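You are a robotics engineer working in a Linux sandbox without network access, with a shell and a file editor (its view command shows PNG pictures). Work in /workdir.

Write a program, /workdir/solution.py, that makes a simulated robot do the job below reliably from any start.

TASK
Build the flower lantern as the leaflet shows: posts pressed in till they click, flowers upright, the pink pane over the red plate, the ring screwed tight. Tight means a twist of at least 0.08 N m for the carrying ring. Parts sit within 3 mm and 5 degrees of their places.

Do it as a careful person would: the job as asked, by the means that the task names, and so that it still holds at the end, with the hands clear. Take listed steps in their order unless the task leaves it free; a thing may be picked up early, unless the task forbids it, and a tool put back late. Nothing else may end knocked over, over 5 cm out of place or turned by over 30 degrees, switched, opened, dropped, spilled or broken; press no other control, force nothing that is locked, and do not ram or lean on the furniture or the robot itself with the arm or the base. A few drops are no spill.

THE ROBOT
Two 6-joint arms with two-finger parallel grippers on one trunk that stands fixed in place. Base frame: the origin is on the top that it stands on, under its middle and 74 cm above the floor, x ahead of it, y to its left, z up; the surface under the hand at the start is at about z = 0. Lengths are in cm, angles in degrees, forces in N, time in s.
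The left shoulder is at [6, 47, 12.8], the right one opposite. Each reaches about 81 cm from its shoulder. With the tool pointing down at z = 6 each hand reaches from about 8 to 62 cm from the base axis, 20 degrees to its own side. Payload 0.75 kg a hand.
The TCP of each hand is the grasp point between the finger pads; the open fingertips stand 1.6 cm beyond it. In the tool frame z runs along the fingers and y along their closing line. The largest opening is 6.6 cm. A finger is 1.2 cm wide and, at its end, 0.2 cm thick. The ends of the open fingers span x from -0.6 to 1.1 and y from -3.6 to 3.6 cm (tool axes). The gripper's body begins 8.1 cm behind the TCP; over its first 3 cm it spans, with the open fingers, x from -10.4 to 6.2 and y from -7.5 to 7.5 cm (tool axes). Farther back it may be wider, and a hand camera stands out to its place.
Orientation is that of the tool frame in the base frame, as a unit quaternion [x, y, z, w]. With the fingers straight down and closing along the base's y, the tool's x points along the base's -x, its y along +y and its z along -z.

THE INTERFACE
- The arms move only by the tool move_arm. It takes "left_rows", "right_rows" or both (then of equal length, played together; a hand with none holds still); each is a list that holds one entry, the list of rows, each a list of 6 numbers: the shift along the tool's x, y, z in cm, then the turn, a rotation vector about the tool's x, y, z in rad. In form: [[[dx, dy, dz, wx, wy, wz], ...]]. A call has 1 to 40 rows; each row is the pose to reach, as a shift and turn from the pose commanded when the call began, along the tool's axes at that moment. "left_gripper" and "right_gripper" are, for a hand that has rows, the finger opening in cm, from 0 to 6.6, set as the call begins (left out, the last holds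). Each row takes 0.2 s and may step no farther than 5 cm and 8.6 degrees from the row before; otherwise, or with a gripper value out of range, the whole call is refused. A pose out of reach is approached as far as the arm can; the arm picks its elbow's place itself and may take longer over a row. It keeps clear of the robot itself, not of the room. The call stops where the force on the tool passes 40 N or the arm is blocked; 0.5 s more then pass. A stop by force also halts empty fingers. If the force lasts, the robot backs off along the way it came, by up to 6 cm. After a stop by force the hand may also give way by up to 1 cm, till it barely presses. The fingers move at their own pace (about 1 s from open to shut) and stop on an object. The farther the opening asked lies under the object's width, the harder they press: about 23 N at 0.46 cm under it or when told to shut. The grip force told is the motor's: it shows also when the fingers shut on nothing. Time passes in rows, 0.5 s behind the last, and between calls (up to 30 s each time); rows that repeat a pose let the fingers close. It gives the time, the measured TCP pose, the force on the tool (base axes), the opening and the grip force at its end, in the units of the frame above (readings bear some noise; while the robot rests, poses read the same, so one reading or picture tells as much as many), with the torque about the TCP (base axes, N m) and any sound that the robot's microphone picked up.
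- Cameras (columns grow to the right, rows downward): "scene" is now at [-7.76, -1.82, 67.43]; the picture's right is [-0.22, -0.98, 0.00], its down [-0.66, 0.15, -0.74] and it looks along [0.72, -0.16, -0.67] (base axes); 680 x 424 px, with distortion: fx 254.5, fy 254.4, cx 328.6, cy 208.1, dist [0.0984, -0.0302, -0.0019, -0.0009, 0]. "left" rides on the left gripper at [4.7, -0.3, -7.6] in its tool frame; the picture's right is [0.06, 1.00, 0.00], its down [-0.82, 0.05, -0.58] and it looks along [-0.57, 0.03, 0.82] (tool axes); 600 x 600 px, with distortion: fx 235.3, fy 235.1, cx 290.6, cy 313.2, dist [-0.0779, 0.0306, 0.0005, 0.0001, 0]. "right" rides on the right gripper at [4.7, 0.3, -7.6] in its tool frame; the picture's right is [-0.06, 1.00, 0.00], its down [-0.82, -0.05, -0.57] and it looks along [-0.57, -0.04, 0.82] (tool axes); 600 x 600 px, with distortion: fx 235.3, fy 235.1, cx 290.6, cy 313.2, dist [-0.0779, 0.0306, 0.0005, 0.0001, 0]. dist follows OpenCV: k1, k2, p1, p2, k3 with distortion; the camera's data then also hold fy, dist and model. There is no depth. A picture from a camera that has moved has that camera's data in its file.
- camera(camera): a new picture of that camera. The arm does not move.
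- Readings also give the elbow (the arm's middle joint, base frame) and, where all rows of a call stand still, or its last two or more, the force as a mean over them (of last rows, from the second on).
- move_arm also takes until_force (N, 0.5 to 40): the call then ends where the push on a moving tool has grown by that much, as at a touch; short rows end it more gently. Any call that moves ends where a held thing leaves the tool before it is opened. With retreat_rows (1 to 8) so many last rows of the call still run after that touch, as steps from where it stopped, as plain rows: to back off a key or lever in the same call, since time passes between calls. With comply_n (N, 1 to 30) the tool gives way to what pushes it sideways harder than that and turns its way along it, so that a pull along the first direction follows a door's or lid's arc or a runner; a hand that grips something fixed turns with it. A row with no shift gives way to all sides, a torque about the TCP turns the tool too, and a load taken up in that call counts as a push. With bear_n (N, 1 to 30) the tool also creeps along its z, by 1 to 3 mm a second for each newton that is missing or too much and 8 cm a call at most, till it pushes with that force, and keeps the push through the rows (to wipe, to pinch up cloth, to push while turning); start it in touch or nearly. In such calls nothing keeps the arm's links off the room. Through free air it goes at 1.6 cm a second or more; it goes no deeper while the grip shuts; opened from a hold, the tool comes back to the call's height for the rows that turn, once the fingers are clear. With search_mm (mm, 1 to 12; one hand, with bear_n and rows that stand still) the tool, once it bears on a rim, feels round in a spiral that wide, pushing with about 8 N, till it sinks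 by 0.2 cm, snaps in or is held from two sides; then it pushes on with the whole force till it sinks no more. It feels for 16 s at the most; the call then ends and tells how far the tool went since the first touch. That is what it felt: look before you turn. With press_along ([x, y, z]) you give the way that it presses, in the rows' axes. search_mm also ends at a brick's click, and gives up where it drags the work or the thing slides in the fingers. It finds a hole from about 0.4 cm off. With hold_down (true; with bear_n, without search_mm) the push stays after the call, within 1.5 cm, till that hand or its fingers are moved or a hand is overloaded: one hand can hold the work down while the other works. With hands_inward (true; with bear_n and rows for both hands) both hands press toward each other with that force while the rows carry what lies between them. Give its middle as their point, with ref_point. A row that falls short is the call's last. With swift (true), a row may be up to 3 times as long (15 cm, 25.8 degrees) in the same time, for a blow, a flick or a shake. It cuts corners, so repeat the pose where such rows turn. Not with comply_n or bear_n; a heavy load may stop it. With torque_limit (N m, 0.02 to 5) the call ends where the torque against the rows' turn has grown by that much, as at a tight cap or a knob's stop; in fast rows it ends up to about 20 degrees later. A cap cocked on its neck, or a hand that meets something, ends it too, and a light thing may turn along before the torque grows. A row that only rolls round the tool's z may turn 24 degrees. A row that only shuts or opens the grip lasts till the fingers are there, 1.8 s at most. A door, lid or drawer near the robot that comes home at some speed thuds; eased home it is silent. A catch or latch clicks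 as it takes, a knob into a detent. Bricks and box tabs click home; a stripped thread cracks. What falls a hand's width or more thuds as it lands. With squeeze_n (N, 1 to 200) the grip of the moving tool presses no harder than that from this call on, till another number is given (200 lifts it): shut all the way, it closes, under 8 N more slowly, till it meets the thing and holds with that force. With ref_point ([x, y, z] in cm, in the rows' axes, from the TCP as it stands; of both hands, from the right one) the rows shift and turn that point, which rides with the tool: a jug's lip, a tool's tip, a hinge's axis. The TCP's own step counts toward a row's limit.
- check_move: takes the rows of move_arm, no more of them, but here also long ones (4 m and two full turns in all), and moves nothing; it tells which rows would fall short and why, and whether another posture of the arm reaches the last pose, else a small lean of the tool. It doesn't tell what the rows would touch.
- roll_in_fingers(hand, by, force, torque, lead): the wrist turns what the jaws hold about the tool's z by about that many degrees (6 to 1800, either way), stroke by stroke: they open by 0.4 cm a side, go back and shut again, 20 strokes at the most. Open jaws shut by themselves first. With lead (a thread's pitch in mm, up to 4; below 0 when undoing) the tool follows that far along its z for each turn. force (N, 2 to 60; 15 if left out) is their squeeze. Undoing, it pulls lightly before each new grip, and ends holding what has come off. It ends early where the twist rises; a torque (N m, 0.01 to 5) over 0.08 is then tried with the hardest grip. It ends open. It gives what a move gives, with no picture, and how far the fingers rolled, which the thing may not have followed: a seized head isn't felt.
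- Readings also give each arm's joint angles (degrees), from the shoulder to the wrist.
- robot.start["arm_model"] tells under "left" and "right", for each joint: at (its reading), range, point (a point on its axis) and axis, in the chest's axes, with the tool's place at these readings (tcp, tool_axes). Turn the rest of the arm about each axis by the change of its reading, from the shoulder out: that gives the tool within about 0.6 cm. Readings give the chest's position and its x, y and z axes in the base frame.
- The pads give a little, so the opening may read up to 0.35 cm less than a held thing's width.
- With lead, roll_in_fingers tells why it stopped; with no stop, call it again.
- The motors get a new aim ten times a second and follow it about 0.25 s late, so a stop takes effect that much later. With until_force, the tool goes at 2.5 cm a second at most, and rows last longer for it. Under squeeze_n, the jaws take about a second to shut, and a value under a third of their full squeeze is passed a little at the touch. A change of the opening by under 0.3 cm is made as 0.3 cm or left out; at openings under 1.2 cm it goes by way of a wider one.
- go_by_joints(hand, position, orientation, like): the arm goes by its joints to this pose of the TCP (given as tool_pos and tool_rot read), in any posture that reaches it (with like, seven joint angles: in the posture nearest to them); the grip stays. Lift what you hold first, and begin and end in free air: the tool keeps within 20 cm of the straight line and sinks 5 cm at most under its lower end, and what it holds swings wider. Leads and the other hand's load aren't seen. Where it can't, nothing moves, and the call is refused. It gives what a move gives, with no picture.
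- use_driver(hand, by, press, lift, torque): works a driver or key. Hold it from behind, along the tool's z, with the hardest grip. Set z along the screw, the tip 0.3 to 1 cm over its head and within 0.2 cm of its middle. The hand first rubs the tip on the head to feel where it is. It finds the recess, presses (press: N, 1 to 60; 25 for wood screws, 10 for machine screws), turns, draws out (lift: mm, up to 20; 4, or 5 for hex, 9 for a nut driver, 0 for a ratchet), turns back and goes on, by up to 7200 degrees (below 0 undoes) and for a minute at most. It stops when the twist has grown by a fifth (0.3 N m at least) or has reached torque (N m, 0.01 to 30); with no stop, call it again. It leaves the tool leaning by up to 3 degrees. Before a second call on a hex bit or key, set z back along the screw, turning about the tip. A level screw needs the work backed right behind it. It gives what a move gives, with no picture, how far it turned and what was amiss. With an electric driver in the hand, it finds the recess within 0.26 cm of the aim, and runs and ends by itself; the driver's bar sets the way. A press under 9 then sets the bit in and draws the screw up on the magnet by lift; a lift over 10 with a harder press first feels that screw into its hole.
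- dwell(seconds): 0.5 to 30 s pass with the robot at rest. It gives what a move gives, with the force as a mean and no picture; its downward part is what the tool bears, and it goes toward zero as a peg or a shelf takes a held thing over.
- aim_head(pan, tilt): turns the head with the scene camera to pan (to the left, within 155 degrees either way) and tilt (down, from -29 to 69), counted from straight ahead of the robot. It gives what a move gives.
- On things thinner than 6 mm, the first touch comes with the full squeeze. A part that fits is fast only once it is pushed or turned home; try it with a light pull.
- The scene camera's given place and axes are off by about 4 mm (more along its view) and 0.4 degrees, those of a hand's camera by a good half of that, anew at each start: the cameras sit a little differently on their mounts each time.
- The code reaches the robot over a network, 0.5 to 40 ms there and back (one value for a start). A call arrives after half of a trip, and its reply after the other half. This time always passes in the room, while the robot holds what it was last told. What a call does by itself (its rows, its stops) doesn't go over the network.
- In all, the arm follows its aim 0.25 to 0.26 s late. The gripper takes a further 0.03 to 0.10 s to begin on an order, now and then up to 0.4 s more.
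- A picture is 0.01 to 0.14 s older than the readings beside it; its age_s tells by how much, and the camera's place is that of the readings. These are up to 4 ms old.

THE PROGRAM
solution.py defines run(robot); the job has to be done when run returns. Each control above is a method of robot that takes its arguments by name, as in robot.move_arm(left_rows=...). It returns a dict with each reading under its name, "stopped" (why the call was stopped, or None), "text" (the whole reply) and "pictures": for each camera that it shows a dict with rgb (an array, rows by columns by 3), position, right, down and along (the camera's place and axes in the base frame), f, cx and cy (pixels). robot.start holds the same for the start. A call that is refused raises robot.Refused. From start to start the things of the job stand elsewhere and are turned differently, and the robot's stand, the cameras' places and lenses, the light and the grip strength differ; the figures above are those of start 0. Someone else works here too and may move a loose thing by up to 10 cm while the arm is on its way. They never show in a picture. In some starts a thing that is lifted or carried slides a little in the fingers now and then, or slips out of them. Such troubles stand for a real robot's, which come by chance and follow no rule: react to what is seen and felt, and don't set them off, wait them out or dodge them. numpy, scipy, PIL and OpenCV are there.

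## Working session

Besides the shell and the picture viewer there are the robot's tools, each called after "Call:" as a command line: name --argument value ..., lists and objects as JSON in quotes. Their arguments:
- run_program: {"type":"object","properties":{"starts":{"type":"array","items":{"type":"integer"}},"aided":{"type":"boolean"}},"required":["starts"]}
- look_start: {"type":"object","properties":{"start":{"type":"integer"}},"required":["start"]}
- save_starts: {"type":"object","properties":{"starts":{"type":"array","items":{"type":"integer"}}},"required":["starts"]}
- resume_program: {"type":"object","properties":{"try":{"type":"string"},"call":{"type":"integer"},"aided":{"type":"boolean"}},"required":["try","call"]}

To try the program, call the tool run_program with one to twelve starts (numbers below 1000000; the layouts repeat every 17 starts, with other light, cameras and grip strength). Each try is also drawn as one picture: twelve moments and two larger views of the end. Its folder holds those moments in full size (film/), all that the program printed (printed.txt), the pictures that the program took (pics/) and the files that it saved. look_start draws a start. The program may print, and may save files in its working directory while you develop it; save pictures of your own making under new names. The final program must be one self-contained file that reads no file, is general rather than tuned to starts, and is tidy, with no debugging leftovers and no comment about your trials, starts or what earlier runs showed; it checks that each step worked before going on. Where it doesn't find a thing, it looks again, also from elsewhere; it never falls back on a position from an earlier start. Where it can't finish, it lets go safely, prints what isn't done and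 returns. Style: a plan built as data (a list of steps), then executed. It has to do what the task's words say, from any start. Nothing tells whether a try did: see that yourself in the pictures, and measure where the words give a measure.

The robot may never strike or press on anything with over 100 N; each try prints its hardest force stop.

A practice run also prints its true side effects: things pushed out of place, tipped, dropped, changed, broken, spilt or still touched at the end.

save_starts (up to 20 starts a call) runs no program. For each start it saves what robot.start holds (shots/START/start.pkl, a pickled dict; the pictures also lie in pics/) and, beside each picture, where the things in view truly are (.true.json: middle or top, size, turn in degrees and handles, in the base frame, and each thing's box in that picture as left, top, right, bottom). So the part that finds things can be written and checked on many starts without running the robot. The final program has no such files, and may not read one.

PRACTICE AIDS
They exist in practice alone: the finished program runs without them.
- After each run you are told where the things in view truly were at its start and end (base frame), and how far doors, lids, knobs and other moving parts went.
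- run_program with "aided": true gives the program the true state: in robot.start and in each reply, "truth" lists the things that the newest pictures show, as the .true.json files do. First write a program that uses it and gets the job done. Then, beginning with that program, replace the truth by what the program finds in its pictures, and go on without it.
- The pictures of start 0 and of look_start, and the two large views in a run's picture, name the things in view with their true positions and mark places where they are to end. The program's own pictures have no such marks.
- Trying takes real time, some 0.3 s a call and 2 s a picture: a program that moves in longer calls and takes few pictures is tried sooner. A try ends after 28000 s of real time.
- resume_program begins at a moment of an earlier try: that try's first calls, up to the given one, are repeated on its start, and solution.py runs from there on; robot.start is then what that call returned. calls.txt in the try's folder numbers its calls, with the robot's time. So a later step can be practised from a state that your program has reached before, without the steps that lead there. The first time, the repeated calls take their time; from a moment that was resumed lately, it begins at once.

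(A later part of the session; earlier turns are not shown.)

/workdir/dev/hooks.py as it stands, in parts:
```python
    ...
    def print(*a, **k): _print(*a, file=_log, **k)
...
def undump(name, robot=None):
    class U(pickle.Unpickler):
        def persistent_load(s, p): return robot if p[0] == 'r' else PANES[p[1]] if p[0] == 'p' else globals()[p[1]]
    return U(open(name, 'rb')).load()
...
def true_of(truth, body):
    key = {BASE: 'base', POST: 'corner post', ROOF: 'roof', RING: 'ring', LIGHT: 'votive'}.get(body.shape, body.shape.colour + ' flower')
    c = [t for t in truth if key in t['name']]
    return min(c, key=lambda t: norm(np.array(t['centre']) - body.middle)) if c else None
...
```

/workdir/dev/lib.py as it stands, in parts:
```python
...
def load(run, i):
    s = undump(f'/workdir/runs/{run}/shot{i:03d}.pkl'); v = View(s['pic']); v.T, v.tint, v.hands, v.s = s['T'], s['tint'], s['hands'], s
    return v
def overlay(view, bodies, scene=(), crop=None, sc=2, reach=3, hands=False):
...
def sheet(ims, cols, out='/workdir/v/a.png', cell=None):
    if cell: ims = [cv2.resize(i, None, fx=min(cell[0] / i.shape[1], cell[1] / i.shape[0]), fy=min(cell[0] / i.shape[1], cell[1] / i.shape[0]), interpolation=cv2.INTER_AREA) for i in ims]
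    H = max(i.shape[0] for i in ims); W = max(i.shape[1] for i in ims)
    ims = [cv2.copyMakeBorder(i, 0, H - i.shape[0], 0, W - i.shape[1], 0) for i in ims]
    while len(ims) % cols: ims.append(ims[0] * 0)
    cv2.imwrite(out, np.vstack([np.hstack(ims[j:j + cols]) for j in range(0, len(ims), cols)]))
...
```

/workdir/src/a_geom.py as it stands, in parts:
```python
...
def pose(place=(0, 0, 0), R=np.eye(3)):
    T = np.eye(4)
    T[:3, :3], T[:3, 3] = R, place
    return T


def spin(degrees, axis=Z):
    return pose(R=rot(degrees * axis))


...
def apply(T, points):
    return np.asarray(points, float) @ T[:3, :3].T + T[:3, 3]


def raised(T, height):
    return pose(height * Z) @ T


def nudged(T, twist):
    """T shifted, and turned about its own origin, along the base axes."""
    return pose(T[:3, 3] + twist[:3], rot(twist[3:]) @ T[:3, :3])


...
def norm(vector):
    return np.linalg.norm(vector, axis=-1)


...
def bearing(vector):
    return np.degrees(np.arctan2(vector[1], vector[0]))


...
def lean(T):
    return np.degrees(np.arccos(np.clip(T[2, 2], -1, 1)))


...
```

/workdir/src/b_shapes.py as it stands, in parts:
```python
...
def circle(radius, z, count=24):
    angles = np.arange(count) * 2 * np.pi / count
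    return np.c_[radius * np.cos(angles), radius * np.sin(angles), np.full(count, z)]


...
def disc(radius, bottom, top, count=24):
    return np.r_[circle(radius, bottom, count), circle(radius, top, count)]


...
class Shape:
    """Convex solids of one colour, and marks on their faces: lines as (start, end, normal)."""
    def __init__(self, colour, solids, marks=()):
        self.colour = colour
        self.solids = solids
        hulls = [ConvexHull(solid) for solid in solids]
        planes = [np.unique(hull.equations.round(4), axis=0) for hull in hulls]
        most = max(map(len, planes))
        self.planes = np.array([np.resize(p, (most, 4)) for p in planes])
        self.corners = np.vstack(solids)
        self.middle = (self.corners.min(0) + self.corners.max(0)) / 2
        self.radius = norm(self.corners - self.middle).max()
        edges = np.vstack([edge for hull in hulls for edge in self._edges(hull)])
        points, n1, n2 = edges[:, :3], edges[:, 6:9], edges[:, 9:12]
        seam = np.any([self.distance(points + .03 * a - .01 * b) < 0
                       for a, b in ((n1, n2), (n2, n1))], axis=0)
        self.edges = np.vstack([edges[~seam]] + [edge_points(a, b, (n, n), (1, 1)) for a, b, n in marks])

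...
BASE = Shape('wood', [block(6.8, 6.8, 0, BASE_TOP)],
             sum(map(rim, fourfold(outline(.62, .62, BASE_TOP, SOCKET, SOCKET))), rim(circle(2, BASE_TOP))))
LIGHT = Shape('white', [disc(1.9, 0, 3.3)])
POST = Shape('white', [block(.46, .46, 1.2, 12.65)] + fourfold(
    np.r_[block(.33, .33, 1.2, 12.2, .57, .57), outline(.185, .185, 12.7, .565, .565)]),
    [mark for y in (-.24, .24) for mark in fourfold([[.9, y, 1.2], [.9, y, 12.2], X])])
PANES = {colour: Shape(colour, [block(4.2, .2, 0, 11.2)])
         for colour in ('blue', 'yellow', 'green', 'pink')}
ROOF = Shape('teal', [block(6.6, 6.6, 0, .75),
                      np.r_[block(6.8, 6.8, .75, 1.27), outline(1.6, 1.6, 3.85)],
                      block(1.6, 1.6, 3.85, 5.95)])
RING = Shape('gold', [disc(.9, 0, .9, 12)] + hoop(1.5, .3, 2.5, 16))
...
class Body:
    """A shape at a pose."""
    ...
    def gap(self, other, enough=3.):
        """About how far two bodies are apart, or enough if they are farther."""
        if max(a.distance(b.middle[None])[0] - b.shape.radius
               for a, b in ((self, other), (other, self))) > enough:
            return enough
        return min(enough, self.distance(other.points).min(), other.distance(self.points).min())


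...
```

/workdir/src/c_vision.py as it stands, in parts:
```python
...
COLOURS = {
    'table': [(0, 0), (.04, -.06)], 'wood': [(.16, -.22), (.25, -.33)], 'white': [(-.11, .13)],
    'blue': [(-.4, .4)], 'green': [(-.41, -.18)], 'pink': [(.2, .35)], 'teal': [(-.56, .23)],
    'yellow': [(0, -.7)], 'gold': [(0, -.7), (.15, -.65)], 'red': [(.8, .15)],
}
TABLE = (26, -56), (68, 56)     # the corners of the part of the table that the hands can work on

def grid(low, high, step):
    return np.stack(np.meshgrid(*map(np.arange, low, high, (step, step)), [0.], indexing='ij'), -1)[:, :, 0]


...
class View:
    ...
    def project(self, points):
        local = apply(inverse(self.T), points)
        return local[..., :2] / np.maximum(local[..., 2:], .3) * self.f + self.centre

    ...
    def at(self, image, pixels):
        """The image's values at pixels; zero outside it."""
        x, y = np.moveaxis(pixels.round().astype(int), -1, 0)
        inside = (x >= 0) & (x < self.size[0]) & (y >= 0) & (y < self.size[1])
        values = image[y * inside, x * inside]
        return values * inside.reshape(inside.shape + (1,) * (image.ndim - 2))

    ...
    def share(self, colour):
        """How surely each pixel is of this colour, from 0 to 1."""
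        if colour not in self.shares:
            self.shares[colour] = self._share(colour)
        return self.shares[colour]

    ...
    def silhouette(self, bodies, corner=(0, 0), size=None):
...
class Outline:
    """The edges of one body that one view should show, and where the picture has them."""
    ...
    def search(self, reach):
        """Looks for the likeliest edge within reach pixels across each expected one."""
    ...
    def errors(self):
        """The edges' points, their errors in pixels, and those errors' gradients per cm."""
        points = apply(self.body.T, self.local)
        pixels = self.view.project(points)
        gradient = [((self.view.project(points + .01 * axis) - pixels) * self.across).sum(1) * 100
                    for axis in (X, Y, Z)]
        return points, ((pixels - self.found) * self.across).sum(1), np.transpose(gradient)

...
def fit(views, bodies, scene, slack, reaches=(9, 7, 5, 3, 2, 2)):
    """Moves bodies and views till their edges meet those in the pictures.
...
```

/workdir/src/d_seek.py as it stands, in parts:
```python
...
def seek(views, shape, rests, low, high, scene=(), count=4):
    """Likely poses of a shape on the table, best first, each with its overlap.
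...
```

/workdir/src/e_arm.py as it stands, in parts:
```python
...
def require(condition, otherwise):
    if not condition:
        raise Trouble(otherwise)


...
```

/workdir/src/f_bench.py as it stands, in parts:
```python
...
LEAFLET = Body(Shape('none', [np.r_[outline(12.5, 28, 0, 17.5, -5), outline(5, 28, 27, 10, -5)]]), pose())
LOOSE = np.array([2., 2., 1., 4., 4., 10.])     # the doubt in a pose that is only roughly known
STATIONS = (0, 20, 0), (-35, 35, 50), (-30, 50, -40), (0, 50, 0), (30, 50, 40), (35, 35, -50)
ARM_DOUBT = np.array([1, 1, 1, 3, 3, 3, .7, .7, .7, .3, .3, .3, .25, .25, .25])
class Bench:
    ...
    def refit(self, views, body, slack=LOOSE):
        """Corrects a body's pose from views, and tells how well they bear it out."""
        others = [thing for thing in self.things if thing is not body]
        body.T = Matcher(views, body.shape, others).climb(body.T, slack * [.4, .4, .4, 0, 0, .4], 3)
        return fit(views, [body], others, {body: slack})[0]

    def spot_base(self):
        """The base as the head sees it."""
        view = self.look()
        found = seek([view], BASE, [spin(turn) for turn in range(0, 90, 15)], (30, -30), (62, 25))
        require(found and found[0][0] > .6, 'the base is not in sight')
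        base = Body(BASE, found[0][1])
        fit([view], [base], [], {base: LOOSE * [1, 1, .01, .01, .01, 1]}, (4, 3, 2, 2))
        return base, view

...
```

View /workdir/v/a.png

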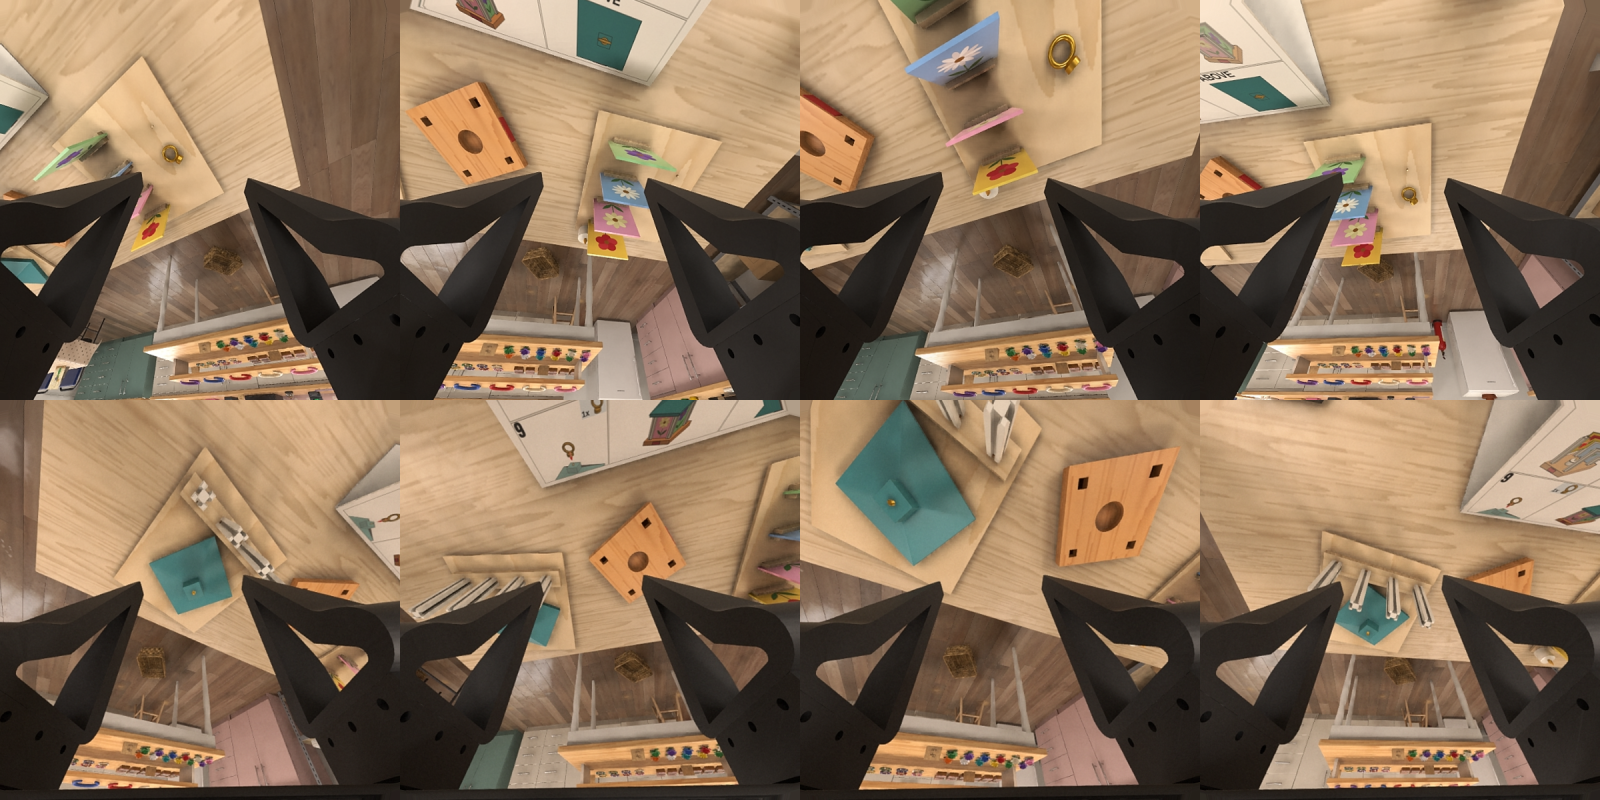

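```bash
cd /workdir; cat > dev/t.py <<'E'
exec(open('/workdir/dev/lib.py').read())
def lying(shape, T, z):
    T = T @ pose(-shape.middle); return raised(T, z - apply(T, shape.corners)[:, 2].min())
for k in (0, 10, 7, 4, 9, 11):
    run = f'019_start{k}'; V = {i: load(run, i) for i in range(13, 22)}
    b, _, _ = undump(f'/workdir/runs/{run}/state_views.pkl'); V[13].T = b.head
    truth = list({t['name'] + str(t['centre']): t for v in V.values() for t in v.s['truth']}.values())
    views = [V[i] for i in (13, 14, 15, 16, 18, 19, 20)]
    scene = [b.base]; print('start', k)
    for shape, rests, n in [(ROOF, [raised(spin(a), .9) for a in range(0, 90, 15)], 1)] + [(p, [raised(spin(a), .9) for a in range(90, 270, 15)], 1) for p in PANES.values()] + [(POST, [raised(spin(a), 1.1) for a in range(0, 90, 15)], 4), (LIGHT, [raised(pose(), .4)], 1),
            (RING, [lying(RING, spin(a) @ spin(101, X), .9) for a in range(0, 360, 30)] + [raised(spin(a), .9) for a in range(0, 180, 30)], 1)]:
        t0 = time.time()
        f = seek(views, shape, rests, (28, -50), (66, 50), scene, n + 2); t1 = time.time()
        for o, T in f[:n]:
            body = Body(shape, T); t = true_of(truth, body); c0 = body.middle
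            sup = fit(views, [body], scene, {body: LOOSE, **{v: np.array([.1,.1,.1,.2,.2,.2]) for v in []}})[0]
            print('  %-6s ov %.2f next %.2f sup %.2f' % (shape.colour, o, f[n][0] if len(f) > n else 0, sup), 'seek', (c0 - t['centre'])[:2], 'fit', (body.middle - t['centre'])[:2], 'z %.2f/%.1f' % (body.T[2, 3], t['foot_top_z'][0]), 'yaw %.1f/%.0f lean %.1f/%.0f' % (bearing(body.T[:3, 0]), t['yaw'], lean(body.T), t['tilt']), '%.1f %.1f' % (t1 - t0, time.time() - t1))
            scene.append(body)
E
python dev/t.py
```

```text
start 0
  teal   ov 0.92 next 0.00 sup 0.82 seek [-0.3 -0.2] fit [-0.28 -0.17] z 0.81/0.9 yaw -4.5/85 lean 0.4/0 2.0 0.2
  blue   ov 0.53 next 0.00 sup 0.89 seek [-0.3 -0. ] fit [-0.2  -0.01] z 1.05/0.9 yaw -93.8/86 lean 1.4/2 1.6 0.3
  yellow ov 0.43 next 0.00 sup 0.77 seek [ 0.2 -0. ] fit [ 0.09 -0.04] z 1.07/0.9 yaw 86.2/86 lean 4.6/2 1.7 0.3
  green  ov 0.56 next 0.00 sup 0.80 seek [-0.3 -0. ] fit [-0.41 -0.21] z 1.60/0.9 yaw -94.9/86 lean 1.0/2 1.5 0.3
  pink   ov 0.59 next 0.00 sup 0.84 seek [-0.1 -0.1] fit [-0.14 -0.05] z 1.09/0.9 yaw 86.0/86 lean 2.4/2 2.0 0.3
  white  ov 0.77 next 0.38 sup 0.82 seek [-0.4 -0.2] fit [-0.32 -0.12] z 1.15/1.1 yaw -5.4/86 lean 0.3/0 2.8 0.3
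  white  ov 0.75 next 0.38 sup 0.84 seek [-0.1 -0.2] fit [-0.21 -0.18] z 1.23/1.1 yaw 85.2/86 lean 0.8/0 2.8 0.7
  white  ov 0.67 next 0.38 sup 0.89 seek [-0.4 -0.1] fit [-0.33 -0.04] z 1.05/1.1 yaw 83.2/86 lean 0.3/0 2.8 1.0
  white  ov 0.65 next 0.38 sup 0.82 seek [-0.2 -0.1] fit [-0.25 -0.25] z 1.49/1.1 yaw 82.5/86 lean 0.3/0 2.8 1.4
  white  ov 0.78 next 0.00 sup 0.93 seek [-0.37 -0.  ] fit [-0.16 -0.01] z -0.10/0.0 yaw 10.0/104 lean 3.1/0 1.2 0.2
  gold   ov 0.64 next 0.00 sup 0.79 seek [-0.25  0.18] fit [-0.18 -0.04] z 1.08/0.9 yaw 84.2/86 lean 3.6/0 2.5 0.3
start 10
  teal   ov 0.93 next 0.00 sup 0.90 seek [ 0.  -0.3] fit [-0.04 -0.31] z 0.87/0.9 yaw 65.3/66 lean 0.3/0 2.0 0.3
  blue   ov 0.52 next 0.37 sup 0.88 seek [ 0.2 -0.2] fit [ 0.21 -0.18] z 1.12/0.9 yaw -83.6/97 lean 1.4/2 1.4 0.3
  yellow ov 0.39 next 0.00 sup 0.85 seek [ 0.4 -0.3] fit [ 0.3  -0.22] z 1.10/0.9 yaw 96.7/97 lean 1.6/2 1.7 0.3
  green  ov 0.66 next 0.00 sup 0.88 seek [ 0.1 -0.2] fit [ 0.22 -0.13] z 1.16/0.9 yaw -83.7/97 lean 1.4/2 1.9 0.3
  pink   ov 0.54 next 0.00 sup 0.82 seek [ 0.4 -0.2] fit [ 0.43 -0.21] z 1.16/0.9 yaw 96.4/97 lean 3.1/2 1.7 0.3
  white  ov 0.76 next 0.44 sup 0.87 seek [-0.1 -0.2] fit [-0.08 -0.23] z 1.18/1.1 yaw -2.2/88 lean 0.3/0 2.8 0.4
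  white  ov 0.70 next 0.44 sup 0.61 seek [ 0.1 -0.3] fit [-0.02 -0.14] z 1.60/1.1 yaw 80.7/88 lean 1.5/0 2.8 0.7
  white  ov 0.64 next 0.44 sup 0.89 seek [-0.1 -0.1] fit [-0.15 -0.19] z 1.17/1.1 yaw -1.5/88 lean 0.3/0 2.8 1.0
  white  ov 0.63 next 0.44 sup 0.86 seek [-0.1  0.2] fit [-0.19 -0.2 ] z 1.14/1.1 yaw -1.4/88 lean 0.2/0 2.8 1.4
  white  ov 0.70 next 0.63 sup 0.62 seek [ 0.53 -0.21] fit [ 0.46 -0.11] z 0.40/-0.4 yaw 13.0/71 lean 5.4/28 1.1 0.4
  gold   ov 0.63 next 0.00 sup 0.80 seek [ 0.29 -0.06] fit [ 0.3  -0.04] z 1.09/0.9 yaw 97.2/97 lean 1.3/0 2.6 0.4
start 7
  teal   ov 0.89 next 0.00 sup 0.81 seek [0.4 0. ] fit [ 0.31 -0.06] z 0.74/0.9 yaw 0.3/-180 lean 0.7/0 2.9 0.4
  blue   ov 0.52 next 0.00 sup 0.81 seek [0.2 0.1] fit [0.19 0.05] z 1.03/0.9 yaw 89.7/90 lean 1.7/2 1.9 0.3
  yellow ov 0.41 next 0.00 sup 0.78 seek [ 0.1 -0. ] fit [0.98 0.05] z 0.12/0.9 yaw 89.6/90 lean 3.8/2 1.7 0.3
  green  ov 0.60 next 0.00 sup 0.69 seek [0.1 0.2] fit [0.03 0.19] z 1.20/0.9 yaw 91.1/90 lean 1.7/2 2.0 0.3
  pink   ov 0.51 next 0.00 sup 0.77 seek [ 0.2 -0.1] fit [ 0.4  -0.05] z 0.94/0.9 yaw -90.1/90 lean 2.7/2 2.0 0.3
  white  ov 0.80 next 0.49 sup 0.82 seek [0.2 0. ] fit [ 0.26 -0.04] z 1.41/1.1 yaw -5.9/87 lean 1.1/0 2.7 0.4
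  white  ov 0.74 next 0.49 sup 0.84 seek [0.3 0.1] fit [0.28 0.05] z 0.92/1.1 yaw 87.8/87 lean 1.3/0 2.7 0.7
  white  ov 0.72 next 0.49 sup 0.89 seek [0.2 0.2] fit [0.18 0.1 ] z 1.06/1.1 yaw 83.4/87 lean 0.7/0 2.7 1.1
  white  ov 0.69 next 0.49 sup 0.80 seek [ 0.2 -0.1] fit [0.16 0.06] z 0.89/1.1 yaw -8.0/87 lean 1.2/0 2.7 1.4
  white  ov 0.80 next 0.65 sup 0.76 seek [0.22 0.12] fit [0.31 0.23] z -0.08/0.0 yaw 6.8/129 lean 4.3/0 1.0 0.3
  gold   ov 0.35 next 0.00 sup 0.53 seek [ 1.24 -0.66] fit [ 1.57 -0.34] z 0.86/0.2 yaw 37.8/-114 lean 4.4/101 2.4 0.3
start 4
  teal   ov 0.92 next 0.00 sup 0.79 seek [0.2 0.1] fit [0.23 0.26] z 1.16/0.9 yaw 53.2/-126 lean 0.7/0 2.0 0.3
  blue   ov 0.50 next 0.00 sup 0.83 seek [-0.2  0.4] fit [-0.23  0.38] z 1.05/0.9 yaw 90.9/91 lean 1.8/2 1.9 0.4
  yellow ov 0.38 next 0.00 sup 0.71 seek [0.3 0.2] fit [0.44 0.21] z 0.27/0.9 yaw 91.0/91 lean 3.6/2 1.8 0.3
  green  ov 0.50 next 0.00 sup 0.62 seek [-0.5  0.2] fit [-0.43  0.09] z 1.69/0.9 yaw 89.6/91 lean 2.7/2 1.9 0.3
  pink   ov 0.53 next 0.00 sup 0.68 seek [0.2 0.4] fit [0.08 0.19] z 0.95/0.9 yaw 95.1/91 lean 3.4/2 1.8 0.3
  white  ov 0.78 next 0.34 sup 0.72 seek [0.2 0.4] fit [0.15 0.36] z 1.28/1.1 yaw 79.0/79 lean 1.3/0 2.5 0.3
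  white  ov 0.66 next 0.34 sup 0.80 seek [0.2 0.1] fit [0.22 0.15] z 1.97/1.1 yaw -9.9/79 lean 2.1/0 2.5 0.6
  white  ov 0.63 next 0.34 sup 0.65 seek [ 0.2 -0.1] fit [ 0.11 -0.11] z 1.58/1.1 yaw 42.5/79 lean 0.2/0 2.5 1.0
  white  ov 0.43 next 0.34 sup 0.45 seek [28.8 -6.4] fit [28.47 -5.85] z 1.51/1.1 yaw 8.5/79 lean 4.5/0 2.5 1.4
  white  ov 0.56 next 0.00 sup 0.70 seek [-0.1   0.24] fit [-0.28  0.28] z 0.67/0.9 yaw 1.6/-86 lean 0.1/0 1.4 0.4
  gold   ov 0.36 next 0.00 sup 0.59 seek [1.15 0.77] fit [1.13 0.94] z 1.06/0.2 yaw 88.8/-60 lean 2.0/101 2.5 0.4
start 9
  teal   ov 0.94 next 0.00 sup 0.94 seek [-0.  -0.2] fit [ 0.06 -0.09] z 1.06/0.9 yaw 24.7/25 lean 0.5/0 1.9 0.3
  blue   ov 0.46 next 0.00 sup 0.64 seek [0.9 0.1] fit [ 0.75 -0.06] z 1.11/0.9 yaw -101.2/90 lean 2.1/2 1.8 0.3
  yellow ov 0.42 next 0.00 sup 0.69 seek [ 0.1 -0.2] fit [ 0.29 -0.02] z 1.06/0.9 yaw -90.0/90 lean 4.7/2 1.8 0.3
  green  ov 0.60 next 0.00 sup 0.79 seek [-0.2 -0. ] fit [-0.16  0.02] z 1.19/0.9 yaw 90.2/90 lean 0.8/2 1.9 0.3
  pink   ov 0.54 next 0.00 sup 0.85 seek [ 0.  -0.1] fit [ 0.04 -0.03] z 1.12/0.9 yaw 90.1/90 lean 2.5/2 1.9 0.3
  white  ov 0.75 next 0.00 sup 0.88 seek [ 0.  -0.1] fit [ 0.   -0.08] z 1.38/1.1 yaw 1.0/92 lean 0.3/0 2.7 0.3
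  white  ov 0.63 next 0.00 sup 0.70 seek [ 0.5 -0.4] fit [ 0.41 -0.32] z 0.68/1.1 yaw 29.7/92 lean 1.9/0 2.7 0.6
  white  ov 0.62 next 0.00 sup 0.97 seek [0.1 0.1] fit [ 0.04 -0.05] z 1.33/1.1 yaw 1.5/92 lean 0.4/0 2.7 0.9
  white  ov 0.59 next 0.00 sup 0.88 seek [0.  0.1] fit [ 0.08 -0.1 ] z 1.37/1.1 yaw 90.9/92 lean 0.5/0 2.7 1.4
  white  ov 0.85 next 0.00 sup 0.81 seek [-0.08  0.04] fit [-0.09  0.07] z 0.40/0.0 yaw 20.4/178 lean 1.8/0 1.2 0.4
  gold   ov 0.36 next 0.00 sup 0.64 seek [0.31 1.11] fit [0.1  1.18] z 0.66/0.2 yaw 36.8/-23 lean 2.1/101 2.7 0.5
start 11
  teal   ov 0.91 next 0.00 sup 0.90 seek [0.4 0.3] fit [0.35 0.33] z 1.06/0.9 yaw 28.2/118 lean 0.8/0 2.0 0.3
  blue   ov 0.54 next 0.21 sup 0.79 seek [-0.1  0.3] fit [-0.05  0.38] z 0.96/0.9 yaw 93.8/94 lean 1.2/2 1.6 0.2
  yellow ov 0.38 next 0.00 sup 0.73 seek [0.1 0.4] fit [0.25 0.47] z 0.94/0.9 yaw 93.9/94 lean 4.2/2 1.6 0.3
  green  ov 0.61 next 0.00 sup 0.70 seek [-0.1  0.4] fit [-0.07  0.47] z 2.25/0.9 yaw -86.2/94 lean 1.2/2 1.9 0.3
  pink   ov 0.56 next 0.00 sup 0.89 seek [0.  0.4] fit [0.06 0.38] z 0.97/0.9 yaw -85.9/94 lean 2.2/2 1.9 0.3
  white  ov 0.79 next 0.59 sup 0.75 seek [0.4 0.5] fit [0.3  0.34] z 1.16/1.1 yaw 2.6/86 lean 0.5/0 2.8 0.4
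  white  ov 0.73 next 0.59 sup 0.80 seek [0.4 0.4] fit [0.38 0.42] z 1.23/1.1 yaw -1.9/86 lean 1.1/0 2.8 0.7
  white  ov 0.72 next 0.59 sup 0.79 seek [0.4 0.4] fit [0.31 0.35] z 1.47/1.1 yaw 0.9/86 lean 1.3/0 2.8 1.0
  white  ov 0.63 next 0.59 sup 0.86 seek [0.4 0.1] fit [0.36 0.25] z 1.29/1.1 yaw -3.8/86 lean 2.5/0 2.8 1.3
  white  ov 0.49 next 0.00 sup 0.74 seek [-0.58  0.53] fit [-0.52  0.48] z 0.37/-0.2 yaw -9.1/16 lean 4.0/23 1.5 0.3
  gold   ov 0.40 next 0.00 sup 0.55 seek [0.65 1.47] fit [0.7  1.67] z 0.95/0.2 yaw 92.2/-33 lean 2.6/101 2.7 0.3
```

```bash
cd /workdir; cat > dev/t2.py <<'E'
exec(open('/workdir/dev/lib.py').read())
ims=[]
for k in (7,4,9,11):
    for i in (14,16):
        v=load(f'019_start{k}',i); t=[t for t in v.s['truth'] if 'ring' in t['name']]
        if not t: continue
        t=t[0]; print(t)
        p=v.project(np.array(t['centre'])).astype(int); x0,y0=np.maximum(p-40,0)
        ims+= [v.rgb[y0:y0+80,x0:x0+80,::-1], np.repeat((v.share('gold')[y0:y0+80,x0:x0+80,None]*255).astype(np.uint8),3,2)]
sheet([cv2.resize(i,None,fx=3,fy=3,interpolation=cv2.INTER_CUBIC) for i in ims],4)
E
python dev/t2.py
```

```text
{'name': 'carrying ring', 'centre': [51.0, 31.5, 1.5], 'size': [3.6, 1.8, 4.3], 'yaw': -114.0, 'tilt': 101, 'foot_top_z': [0.2, 2.9]}
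{'name': 'carrying ring', 'centre': [51.0, 31.5, 1.5], 'size': [3.6, 1.8, 4.3], 'yaw': -114.0, 'tilt': 101, 'foot_top_z': [0.2, 2.9]}
{'name': 'carrying ring', 'centre': [44.1, 33.5, 1.5], 'size': [3.6, 1.8, 4.3], 'yaw': -60.0, 'tilt': 101, 'foot_top_z': [0.2, 2.9]}
{'name': 'carrying ring', 'centre': [44.1, 33.5, 1.5], 'size': [3.6, 1.8, 4.3], 'yaw': -60.0, 'tilt': 101, 'foot_top_z': [0.2, 2.9]}
{'name': 'carrying ring', 'centre': [48.3, 33.2, 1.5], 'size': [3.6, 1.8, 4.3], 'yaw': -23.0, 'tilt': 101, 'foot_top_z': [0.2, 2.9]}
{'name': 'carrying ring', 'centre': [48.3, 33.2, 1.5], 'size': [3.6, 1.8, 4.3], 'yaw': -23.0, 'tilt': 101, 'foot_top_z': [0.2, 2.9]}
{'name': 'carrying ring', 'centre': [42.0, 33.4, 1.5], 'size': [3.6, 1.8, 4.3], 'yaw': -33.0, 'tilt': 101, 'foot_top_z': [0.2, 2.9]}
{'name': 'carrying ring', 'centre': [42.0, 33.4, 1.5], 'size': [3.6, 1.8, 4.3], 'yaw': -33.0, 'tilt': 101, 'foot_top_z': [0.2, 2.9]}
```

View /workdir/v/a.png

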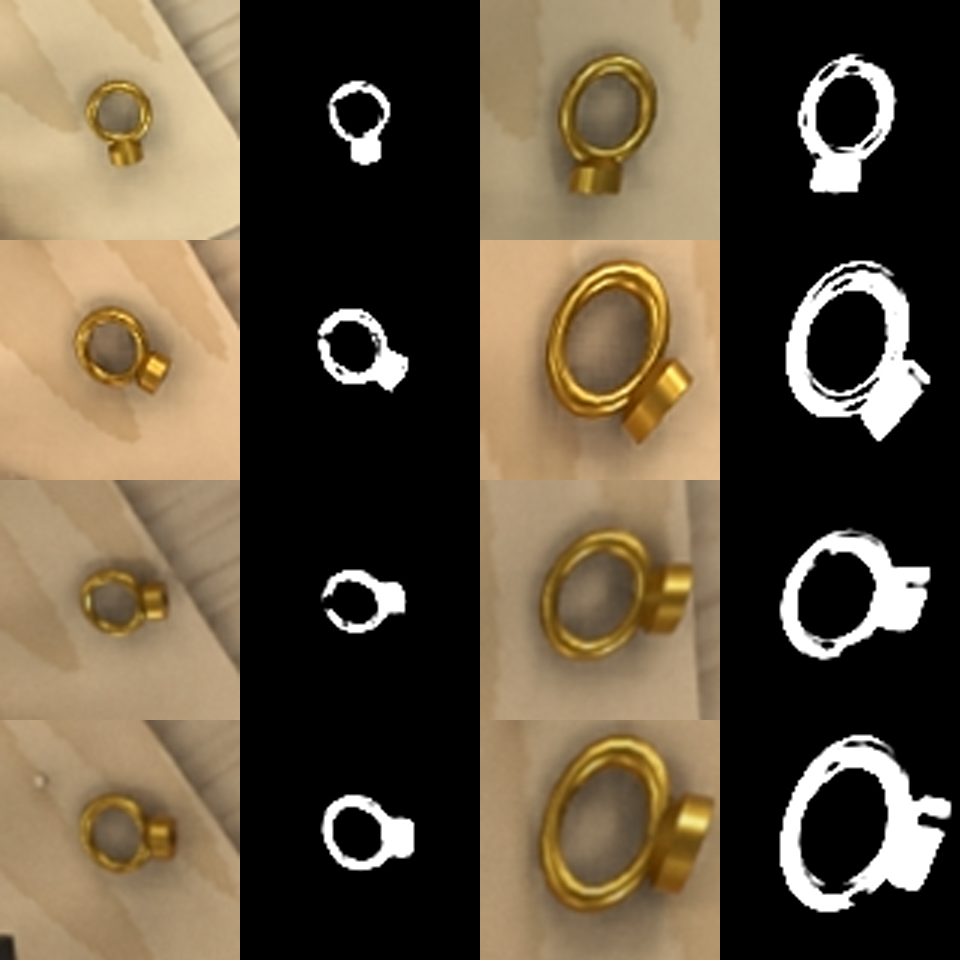

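```bash
cd /workdir; cat > src/d_seek.py <<'E'
class Matcher:
    """Rates poses of a shape by how well its silhouette covers its colour in some views.

    Bodies of the scene that may hide it, which for a shape known to be near a place are
    those before that place, do not count against a pose.
    """

    def __init__(self, views, shape, scene, near=None):
        self.views, self.shape, self.votes = views, shape, []
        alike = [body for body in scene if set(COLOURS[body.shape.colour]) & set(COLOURS[shape.colour])]
        for view in views:
            eye = view.T[:3, 3]
            before = [body for body in scene if body.shape is not BASE
                      and (near is None or norm(body.middle - eye) < norm(near - eye))]
            blind, hidden = (cv2.dilate(view.silhouette(bodies), np.ones((3, 3), np.uint8))
                             for bodies in (view.hands + alike, before))
            votes = (2 * view.share(shape.colour) - 1) * view.valid * (1 - blind)
            self.votes.append(np.where(hidden, votes.clip(0), votes))

    def _patches(self, T):
        body = Body(self.shape, T)
        for view, votes in zip(self.views, self.votes):
            pixels = view.project(apply(T, self.shape.corners))
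            low = np.clip(pixels.min(0) - 8, 0, view.size).astype(int)
            high = np.clip(pixels.max(0) + 8, 0, view.size).astype(int)
            if (high > low).all():
                yield (view.silhouette([body], low, high - low), votes[low[1]:high[1], low[0]:high[0]],
                       norm(body.middle - view.T[:3, 3]))

    def score(self, T):
        return sum(float((mask * votes).sum()) * distance for mask, votes, distance in self._patches(T))

    def overlap(self, T):
        """Silhouette and colour in common, as a share of both together."""
        common, union = 0., 0.
        for mask, votes, distance in self._patches(T):
            around = cv2.dilate(mask, np.ones((13, 13), np.uint8))
            common += distance * (mask * (votes > 0)).sum()
            union += distance * ((around * (votes > 0)).sum() + (mask * (votes < 0)).sum())
        return common / max(union, 1000)

    def climb(self, T, steps, rounds=3):
        """Improves T by shifts and turns about the shape's middle, halving them each round."""
        twists = np.diag(steps)[np.flatnonzero(steps)]
        best = self.score(T)
        for scale in .5 ** np.arange(rounds):
            for _ in range(6):
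                before = best
                for twist in np.r_[twists, -twists] * scale:
                    trial = nudged(T @ pose(self.shape.middle), twist) @ pose(-self.shape.middle)
                    score = self.score(trial)
                    if score > best:
                        T, best = trial, score
                if best == before:
                    break
        return T

    def merit(self, T, shifts):
        """A quick rating of T under many shifts at once."""
        inner = apply(T, self.shape.inner) + shifts[..., None, :]
        return sum(view.at(votes, view.project(inner)).clip(-.4).mean(-1)
                   for view, votes in zip(self.views, self.votes))


def resting(shape, height, tilts, turns):
    """Poses of a shape that rests at a height, with its middle over the origin."""
    poses = [spin(turn) @ spin(tilt, X) @ pose(-shape.middle) for tilt in tilts for turn in turns]
    return [raised(T, height - apply(T, shape.corners)[:, 2].min()) for T in poses]


BOARD = .9
RESTS = {BASE: resting(BASE, 0, [0], range(0, 90, 10)),
         LIGHT: resting(LIGHT, .3, [0], [0]) + resting(LIGHT, 0, [24], range(0, 360, 45)),
         POST: resting(POST, BOARD + 1.4, [0], range(0, 90, 15)),
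         ROOF: resting(ROOF, BOARD, [0], range(0, 90, 10)),
         RING: resting(RING, BOARD, [101], range(0, 360, 15)) + resting(RING, BOARD, [0], range(0, 180, 15)),
         **{pane: resting(pane, BOARD, [0], range(90, 270, 10)) for pane in PANES.values()}}
LOOSE = np.array([2., 2., 1., 4., 4., 10.])     # the doubt in a pose that is only roughly known
RESTING = np.array([1., 1., .15, 2., 2., 10.])  # the same for a thing that rests as it should


def study(views, shape, place, scene):
    """The shape as it lies near a place, and how well the views bear that out, from 0 to 1."""
    matcher = Matcher(views, shape, scene, place)
    shifts = grid(place[:2] - 2.4, place[:2] + 2.5, .3).reshape(-1, 3)
    starts = [pose(shifts[matcher.merit(rest, shifts).argmax()]) @ rest for rest in RESTS[shape]]
    results = []
    for start in sorted(starts, key=matcher.score)[-4:]:
        body = Body(shape, matcher.climb(start, np.array([.3, .3, 0, 0, 0, 5]), 2))
        support = fit(views, [body], scene, {body: RESTING}, (5, 3, 2, 2))[0]
        results.append((body, (support + matcher.overlap(body.T)) / 2))
    return max(results, key=lambda result: result[1])


def seek(views, shape, scene, low=TABLE[0], high=TABLE[1]):
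    """The likeliest body of a shape between low and high that is not in the scene yet, or None."""
    rest, places = RESTS[shape][0], grid(low, high, min(1., shape.radius / 5))
    merit = cv2.GaussianBlur(Matcher(views, shape, scene).merit(rest, places), (0, 0), 1)
    peaks = (merit == cv2.dilate(merit, np.ones((7, 7), np.uint8))) & (merit > .5 * merit.max())
    best = None, .5
    for place in places[peaks][np.argsort(-merit[peaks])[:3]]:
        body, trust = study(views, shape, place + apply(rest, shape.middle), scene)
        if trust > best[1] and all(body.gap(other) > -.2 for other in scene):
            best = body, trust
        if best[1] > .7:
            break
    return best[0]


E
python - <<'E'
p='/workdir/src/b_shapes.py'; s=open(p).read()
s=s.replace("""        edges = np.vstack([edge for hull""","""        cloud = np.random.default_rng(0).uniform(self.corners.min(0), self.corners.max(0), (2000, 3))
        self.inner = cloud[self.distance(cloud) < 0][:48]
        edges = np.vstack([edge for hull""")
open(p,'w').write(s)
p='/workdir/src/c_vision.py'; s=open(p).read()
s=s.replace("TABLE = (26, -56), (68, 56) ","TABLE = (28, -52), (66, 52) ")
open(p,'w').write(s)
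p='/workdir/src/f_bench.py'; s=open(p).read()
s=s.replace("LOOSE = np.array([2., 2., 1., 4., 4., 10.])     # the doubt in a pose that is only roughly known\n","")
s=s.replace("Matcher(views, body.shape, others).climb(body.T, slack * [.4, .4, .4, 0, 0, .4], 3)","Matcher(views, body.shape, others, body.middle).climb(body.T, slack * [.4, .4, .4, 0, 0, .4])")
s=s.replace("""        found = seek([view], BASE, [spin(turn) for turn in range(0, 90, 15)], (30, -30), (62, 25))
        require(found and found[0][0] > .6, 'the base is not in sight')
        base = Body(BASE, found[0][1])
""","""        base = seek([view], BASE, [])
        require(base, 'the base is not in sight')
""")
open(p,'w').write(s)
E
cat > dev/t.py <<'E'
exec(open('/workdir/dev/lib.py').read())
_study = study; LAST = []
def study(*a):
    r = _study(*a); LAST.append(round(r[1], 2)); return r
for k in map(int, sys.argv[1:]):
    run = f'019_start{k}'; V = {i: load(run, i) for i in range(13, 22)}
    b, _, _ = undump(f'/workdir/runs/{run}/state_views.pkl'); V[13].T = b.head
    truth = list({t['name'] + str(t['centre']): t for v in V.values() for t in v.s['truth']}.values())
    views = [V[i] for i in (13, 14, 15, 16, 18, 19, 20)]
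    scene = [b.base]; print('start', k)
    for shape in [ROOF, *PANES.values(), POST, POST, POST, POST, LIGHT, RING]:
        t0 = time.time(); LAST.clear()
        body = seek(views, shape, scene)
        if not body: print('  none', shape.colour, LAST); continue
        t = true_of(truth, body)
        print('  %-6s' % shape.colour, np.array(LAST), (body.middle - t['centre'])[:2], 'z %.2f/%.1f' % (body.T[2, 3], t['foot_top_z'][0]), 'yaw %.1f/%.0f lean %.1f/%.0f' % (bearing(body.T[:3, 0]), t['yaw'], lean(body.T), t['tilt']), '%.1f' % (time.time() - t0))
        scene.append(body)
E
python dev/t.py 0 10 7 > /tmp/a & python dev/t.py 4 9 11 > /tmp/b; wait; cat /tmp/a /tmp/b
```

```text
start 0
  teal   [0.88] [-0.28 -0.17] z 0.81/0.9 yaw 85.5/85 lean 0.4/0 2.8
  blue   [0.68] [-0.27 -0.02] z 1.03/0.9 yaw -93.6/86 lean 0.8/2 2.6
  yellow [0.6] [-0.18 -0.07] z 0.85/0.9 yaw 86.0/86 lean 0.8/2 2.9
  green  [0.67] [-0.38 -0.13] z 1.11/0.9 yaw -94.7/86 lean 0.3/2 3.0
  pink   [0.76] [-0.14 -0.05] z 1.07/0.9 yaw 86.0/86 lean 2.3/2 3.1
  white  [0.34 0.76] [-0.25 -0.17] z 1.05/1.1 yaw 82.8/86 lean 0.1/0 4.9
  white  [0.34 0.79] [-0.32 -0.12] z 1.14/1.1 yaw 84.5/86 lean 0.3/0 4.4
  white  [0.34 0.83] [-0.33 -0.04] z 1.07/1.1 yaw 83.2/86 lean 0.3/0 4.6
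  none white [np.float64(0.34)]
  white  [0.71] [-0.71  0.21] z 0.79/0.0 yaw 58.3/104 lean 23.0/0 3.0
  gold   [0.7] [-0.18  0.05] z 0.96/0.9 yaw 84.1/86 lean 1.6/0 4.6
start 10
  teal   [0.92] [-0.04 -0.31] z 0.87/0.9 yaw 65.3/66 lean 0.3/0 2.6
  blue   [0.68] [ 0.07 -0.25] z 1.06/0.9 yaw 96.8/97 lean 0.3/2 2.6
  yellow [0.61] [ 0.27 -0.22] z 1.02/0.9 yaw 96.9/97 lean 0.9/2 2.7
  green  [0.78] [ 0.22 -0.13] z 1.15/0.9 yaw 96.3/97 lean 1.4/2 2.8
  pink   [0.76] [ 0.3  -0.23] z 1.11/0.9 yaw 96.6/97 lean 1.6/2 2.8
  white  [0.81] [-0.08 -0.23] z 1.18/1.1 yaw 87.8/88 lean 0.3/0 2.6
  white  [0.75] [-0.18 -0.19] z 1.13/1.1 yaw 89.1/88 lean 0.2/0 2.0
  white  [0.42 0.44 0.81] [-0.14 -0.2 ] z 1.17/1.1 yaw 88.1/88 lean 0.2/0 6.0
  none white [np.float64(0.42), np.float64(0.44), np.float64(0.43)]
  white  [0.84] [ 0.74 -0.05] z 0.83/-0.4 yaw -85.0/71 lean 26.8/28 3.0
  gold   [0.71] [0.29 0.  ] z 1.01/0.9 yaw 97.3/97 lean 0.7/0 4.8
start 7
  teal   [0.86] [ 0.31 -0.06] z 0.75/0.9 yaw 90.3/-180 lean 0.7/0 2.8
  blue   [0.66] [0.19 0.05] z 1.03/0.9 yaw 89.7/90 lean 1.4/2 2.7
  yellow [0.57] [0.34 0.01] z 0.57/0.9 yaw 90.0/90 lean 0.4/2 2.4
  green  [0.65] [0.03 0.19] z 1.17/0.9 yaw 90.5/90 lean 1.2/2 2.7
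  pink   [0.69] [ 0.36 -0.06] z 0.90/0.9 yaw 89.8/90 lean 2.1/2 3.2
  white  [0.44 0.81] [ 0.37 -0.04] z 1.13/1.1 yaw 84.6/87 lean 0.8/0 4.8
  white  [0.44 0.73] [0.17 0.04] z 1.01/1.1 yaw 81.3/87 lean 0.8/0 4.2
  none white [np.float64(0.44), np.float64(0.4)]
  none white [np.float64(0.44), np.float64(0.4)]
  white  [0.45 0.71] [ 0.31 -0.19] z 0.63/0.0 yaw 0.3/129 lean 24.6/0 4.7
  gold   [0.62] [0.09 0.08] z 1.84/0.2 yaw -113.7/-114 lean 102.0/101 4.5
start 4
  teal   [0.86] [0.23 0.25] z 1.15/0.9 yaw 53.2/-126 lean 0.8/0 2.9
  blue   [0.66] [-0.23  0.4 ] z 1.04/0.9 yaw -89.0/91 lean 1.6/2 2.9
  yellow [0.51] [-0.24  0.1 ] z 0.84/0.9 yaw 91.3/91 lean 0.7/2 2.8
  green  [0.66] [-0.55  0.23] z 1.22/0.9 yaw -89.4/91 lean 0.4/2 3.1
  pink   [0.61] [0.05 0.02] z 0.87/0.9 yaw 93.7/91 lean 1.7/2 2.8
  white  [0.46 0.75] [0.12 0.36] z 1.10/1.1 yaw 78.8/79 lean 1.1/0 5.1
  white  [0.46 0.72] [ 0.28 -0.13] z 1.29/1.1 yaw 82.2/79 lean 1.1/0 4.0
  white  [0.46 0.73] [0.3 0.3] z 1.09/1.1 yaw -5.3/79 lean 2.0/0 4.3
  none white [np.float64(0.46)]
  white  [0.46 0.69] [0.16 0.1 ] z 0.77/0.9 yaw -113.8/-86 lean 23.6/0 5.4
  gold   [0.63] [-0.05  0.41] z 1.96/0.2 yaw -62.1/-60 lean 101.7/101 4.7
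start 9
  teal   [0.94] [ 0.06 -0.1 ] z 1.06/0.9 yaw 24.7/25 lean 0.5/0 2.7
  blue   [0.7] [-0.12 -0.08] z 1.12/0.9 yaw 90.1/90 lean 1.2/2 2.7
  yellow [0.61] [-0.06 -0.02] z 0.93/0.9 yaw 90.3/90 lean 0.5/2 2.6
  green  [0.71] [-0.16  0.02] z 1.17/0.9 yaw -89.9/90 lean 0.9/2 2.7
  pink   [0.75] [-0.01 -0.05] z 1.08/0.9 yaw 90.1/90 lean 1.8/2 2.9
  white  [0.82] [ 0.   -0.08] z 1.34/1.1 yaw 90.9/92 lean 0.4/0 2.8
  white  [0.79] [ 0.04 -0.04] z 1.25/1.1 yaw 91.6/92 lean 0.4/0 1.9
  white  [0.19 0.8 ] [ 0.07 -0.09] z 1.28/1.1 yaw 91.0/92 lean 0.8/0 4.0
  white  [0.19 0.38 0.82] [ 0.15 -0.06] z 1.18/1.1 yaw 92.9/92 lean 0.3/0 7.2
  white  [0.83] [-0.08  0.06] z 0.40/0.0 yaw -10.8/178 lean 1.9/0 3.4
  gold   [0.68] [-0.07  0.13] z 1.96/0.2 yaw -23.4/-23 lean 99.9/101 4.6
start 11
  teal   [0.9] [0.35 0.33] z 1.05/0.9 yaw 28.2/118 lean 0.8/0 2.9
  blue   [0.69] [-0.11  0.37] z 0.97/0.9 yaw 93.8/94 lean 0.5/2 2.5
  yellow [0.6] [-0.03  0.42] z 0.91/0.9 yaw 93.9/94 lean 1.2/2 2.6
  green  [0.74] [-0.1  0.4] z 1.06/0.9 yaw -86.6/94 lean 0.9/2 2.6
  pink   [0.78] [0.06 0.38] z 0.96/0.9 yaw 94.1/94 lean 2.2/2 2.1
  white  [0.78] [0.37 0.29] z 1.01/1.1 yaw 5.6/86 lean 0.4/0 2.5
  white  [0.41 0.75] [0.38 0.43] z 1.18/1.1 yaw -2.2/86 lean 1.3/0 3.9
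  none white [np.float64(0.41), np.float64(0.37)]
  none white [np.float64(0.41), np.float64(0.37)]
  white  [0.63 0.42] [-0.45  0.49] z 0.27/-0.2 yaw 4.2/16 lean 1.2/23 5.0
  gold   [0.69] [-0.07  0.41] z 1.98/0.2 yaw -33.7/-33 lean 101.7/101 4.5
```

```bash
cd /workdir; cat > dev/t2.py <<'E'
exec(open('/workdir/dev/lib.py').read())
ims=[]
for k,idx in ((0,(16,14)),(9,(15,19,3)),(10,(15,17,14)),(7,(14,16)),(11,(16,15))):
    for i in idx:
        v=load(f'019_start{k}',i); t=[t for t in v.s['truth'] if 'votive' in t['name']]
        if not t: continue
        t=t[0]
        p=v.project(np.array(t['centre'])).astype(int); r=int(4.2*235/norm(v.T[:3,3]-t['centre'])*1.2); x0,y0=np.maximum(p-r,0)
        ims+= [cv2.resize(v.rgb[y0:y0+2*r,x0:x0+2*r,::-1],(260,260),interpolation=cv2.INTER_CUBIC)]
print(t)
sheet(ims,6)
E
python dev/t2.py
```

```text
{'name': 'flameless votive light', 'centre': [61.0, 16.3, 3.0], 'size': [3.8, 3.8, 5.0], 'yaw': 16.0, 'tilt': 23, 'foot_top_z': [-0.2, 6.2]}
```

View /workdir/v/a.png

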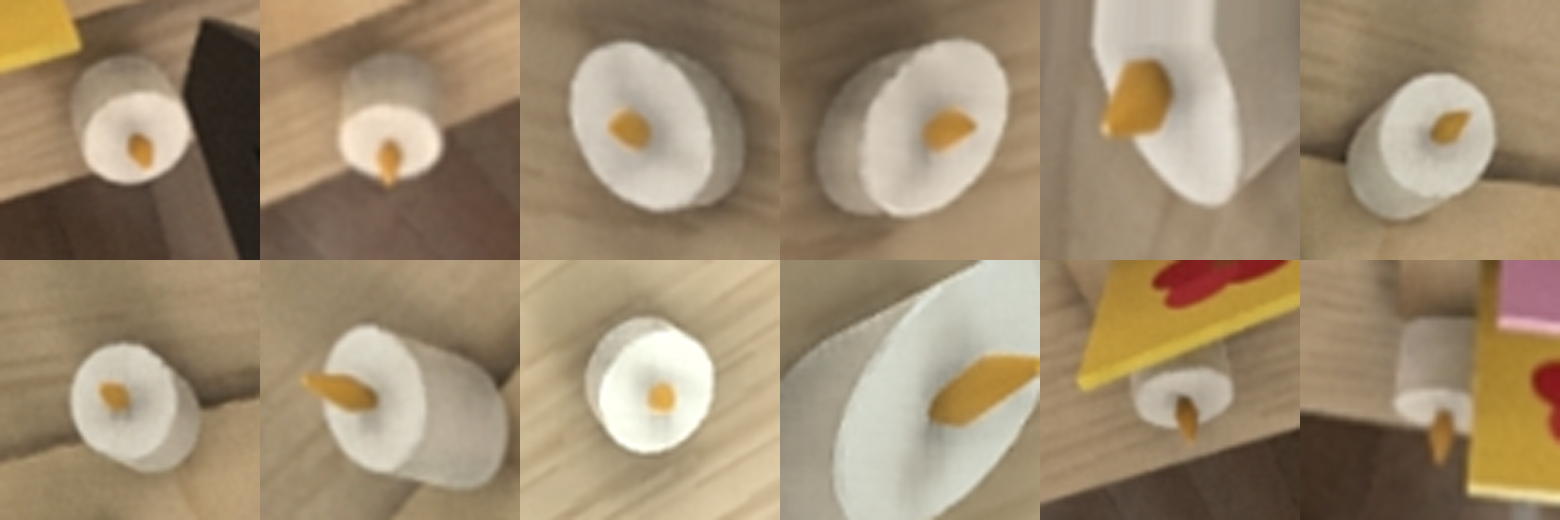

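```bash
cd /workdir; cat > dev/t2.py <<'E'
exec(open('/workdir/dev/lib.py').read())
def light(r, h, fr, fz, tip=5.0, fb=.2):
    return Shape('white', [disc(r, 0, h), np.r_[circle(fb, h, 8), circle(fr, fz, 8), circle(.05, tip, 8)]])
sets = []
for k, idx in ((0, (16, 14)), (9, (15, 19, 17)), (10, (15, 17, 14)), (7, (14, 16, 17))):
    V = [load(f'019_start{k}', i) for i in idx]; t = [t for t in V[0].s['truth'] if 'votive' in t['name']][0]
    sets.append((V, t, [v.T for v in V]))
def trial(sh, show=False):
    out = []; ims = []
    for V, t, Ts in sets:
        for v, T in zip(V, Ts): v.T = T
        best = None
        for rest in (resting(sh, 0, [0], [0]) if not t['tilt'] else resting(sh, 0, [26], range(0, 360, 45))):
            b = Body(sh, pose(np.r_[t['centre'][:2], 0]) @ rest)
            s = fit(V, [b], [], {b: np.array([1, 1, .3, 5, 5, .1])}, (6, 4, 3, 2, 2))[0]
            if not best or s > best[0]: best = s, b
        b = best[1]; s = fit(V, [b], [], {b: np.array([1, 1, .3, 5, 5, .1]), **{v: np.array([.2, .2, .05, .1, .1, .1]) for v in V}}, (3, 2, 2))[0]
        e = []
        for v in V:
            o = Outline(v, b, []); o.search(2); e.append(np.minimum(abs(o.errors()[1]), 1.5)[o.seen])
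        out.append([s, np.concatenate(e).mean(), lean(b.T), b.T[2, 3]])
        if show: ims += [overlay(v, [b], crop='auto', sc=4) for v in V]
    if show: sheet(ims, 6, cell=(260, 260))
    return np.array(out)
for p in [(1.9, 3.0, .45, 3.8), (1.9, 3.2, .45, 3.8), (1.9, 3.4, .45, 3.9), (1.85, 3.2, .45, 3.8), (1.9, 3.2, .4, 4.0), (1.9, 3.2, .5, 3.8)]:
    o = trial(light(*p)); print(p, o.mean(0)[:2].round(3), o[:, 2], o[:, 3])
trial(light(1.87, 3.2, .45, 3.85), True)
E
python dev/t2.py
```

```text
(1.9, 3.0, 0.45, 3.8) [0.97 0.24] [ 1.15  0.46 27.75  0.88] [ 0.11  0.25  1.   -0.19]
(1.9, 3.2, 0.45, 3.8) [0.94 0.36] [ 2.48  0.72 27.43  2.49] [-0.13  0.04  0.79 -0.34]
(1.9, 3.4, 0.45, 3.9) [0.86 0.49] [ 4.03  1.04 27.6   5.45] [-0.28 -0.12  0.66 -0.03]
(1.85, 3.2, 0.45, 3.8) [0.93 0.39] [ 2.75  0.92 26.84  2.38] [ 0.1   0.41  1.17 -0.02]
(1.9, 3.2, 0.4, 4.0) [0.93 0.4 ] [ 2.56  0.71 27.42  2.49] [-0.12  0.04  0.79 -0.33]
(1.9, 3.2, 0.5, 3.8) [0.94 0.37] [ 2.45  0.55 27.51  2.64] [-0.12  0.03  0.79 -0.27]
```

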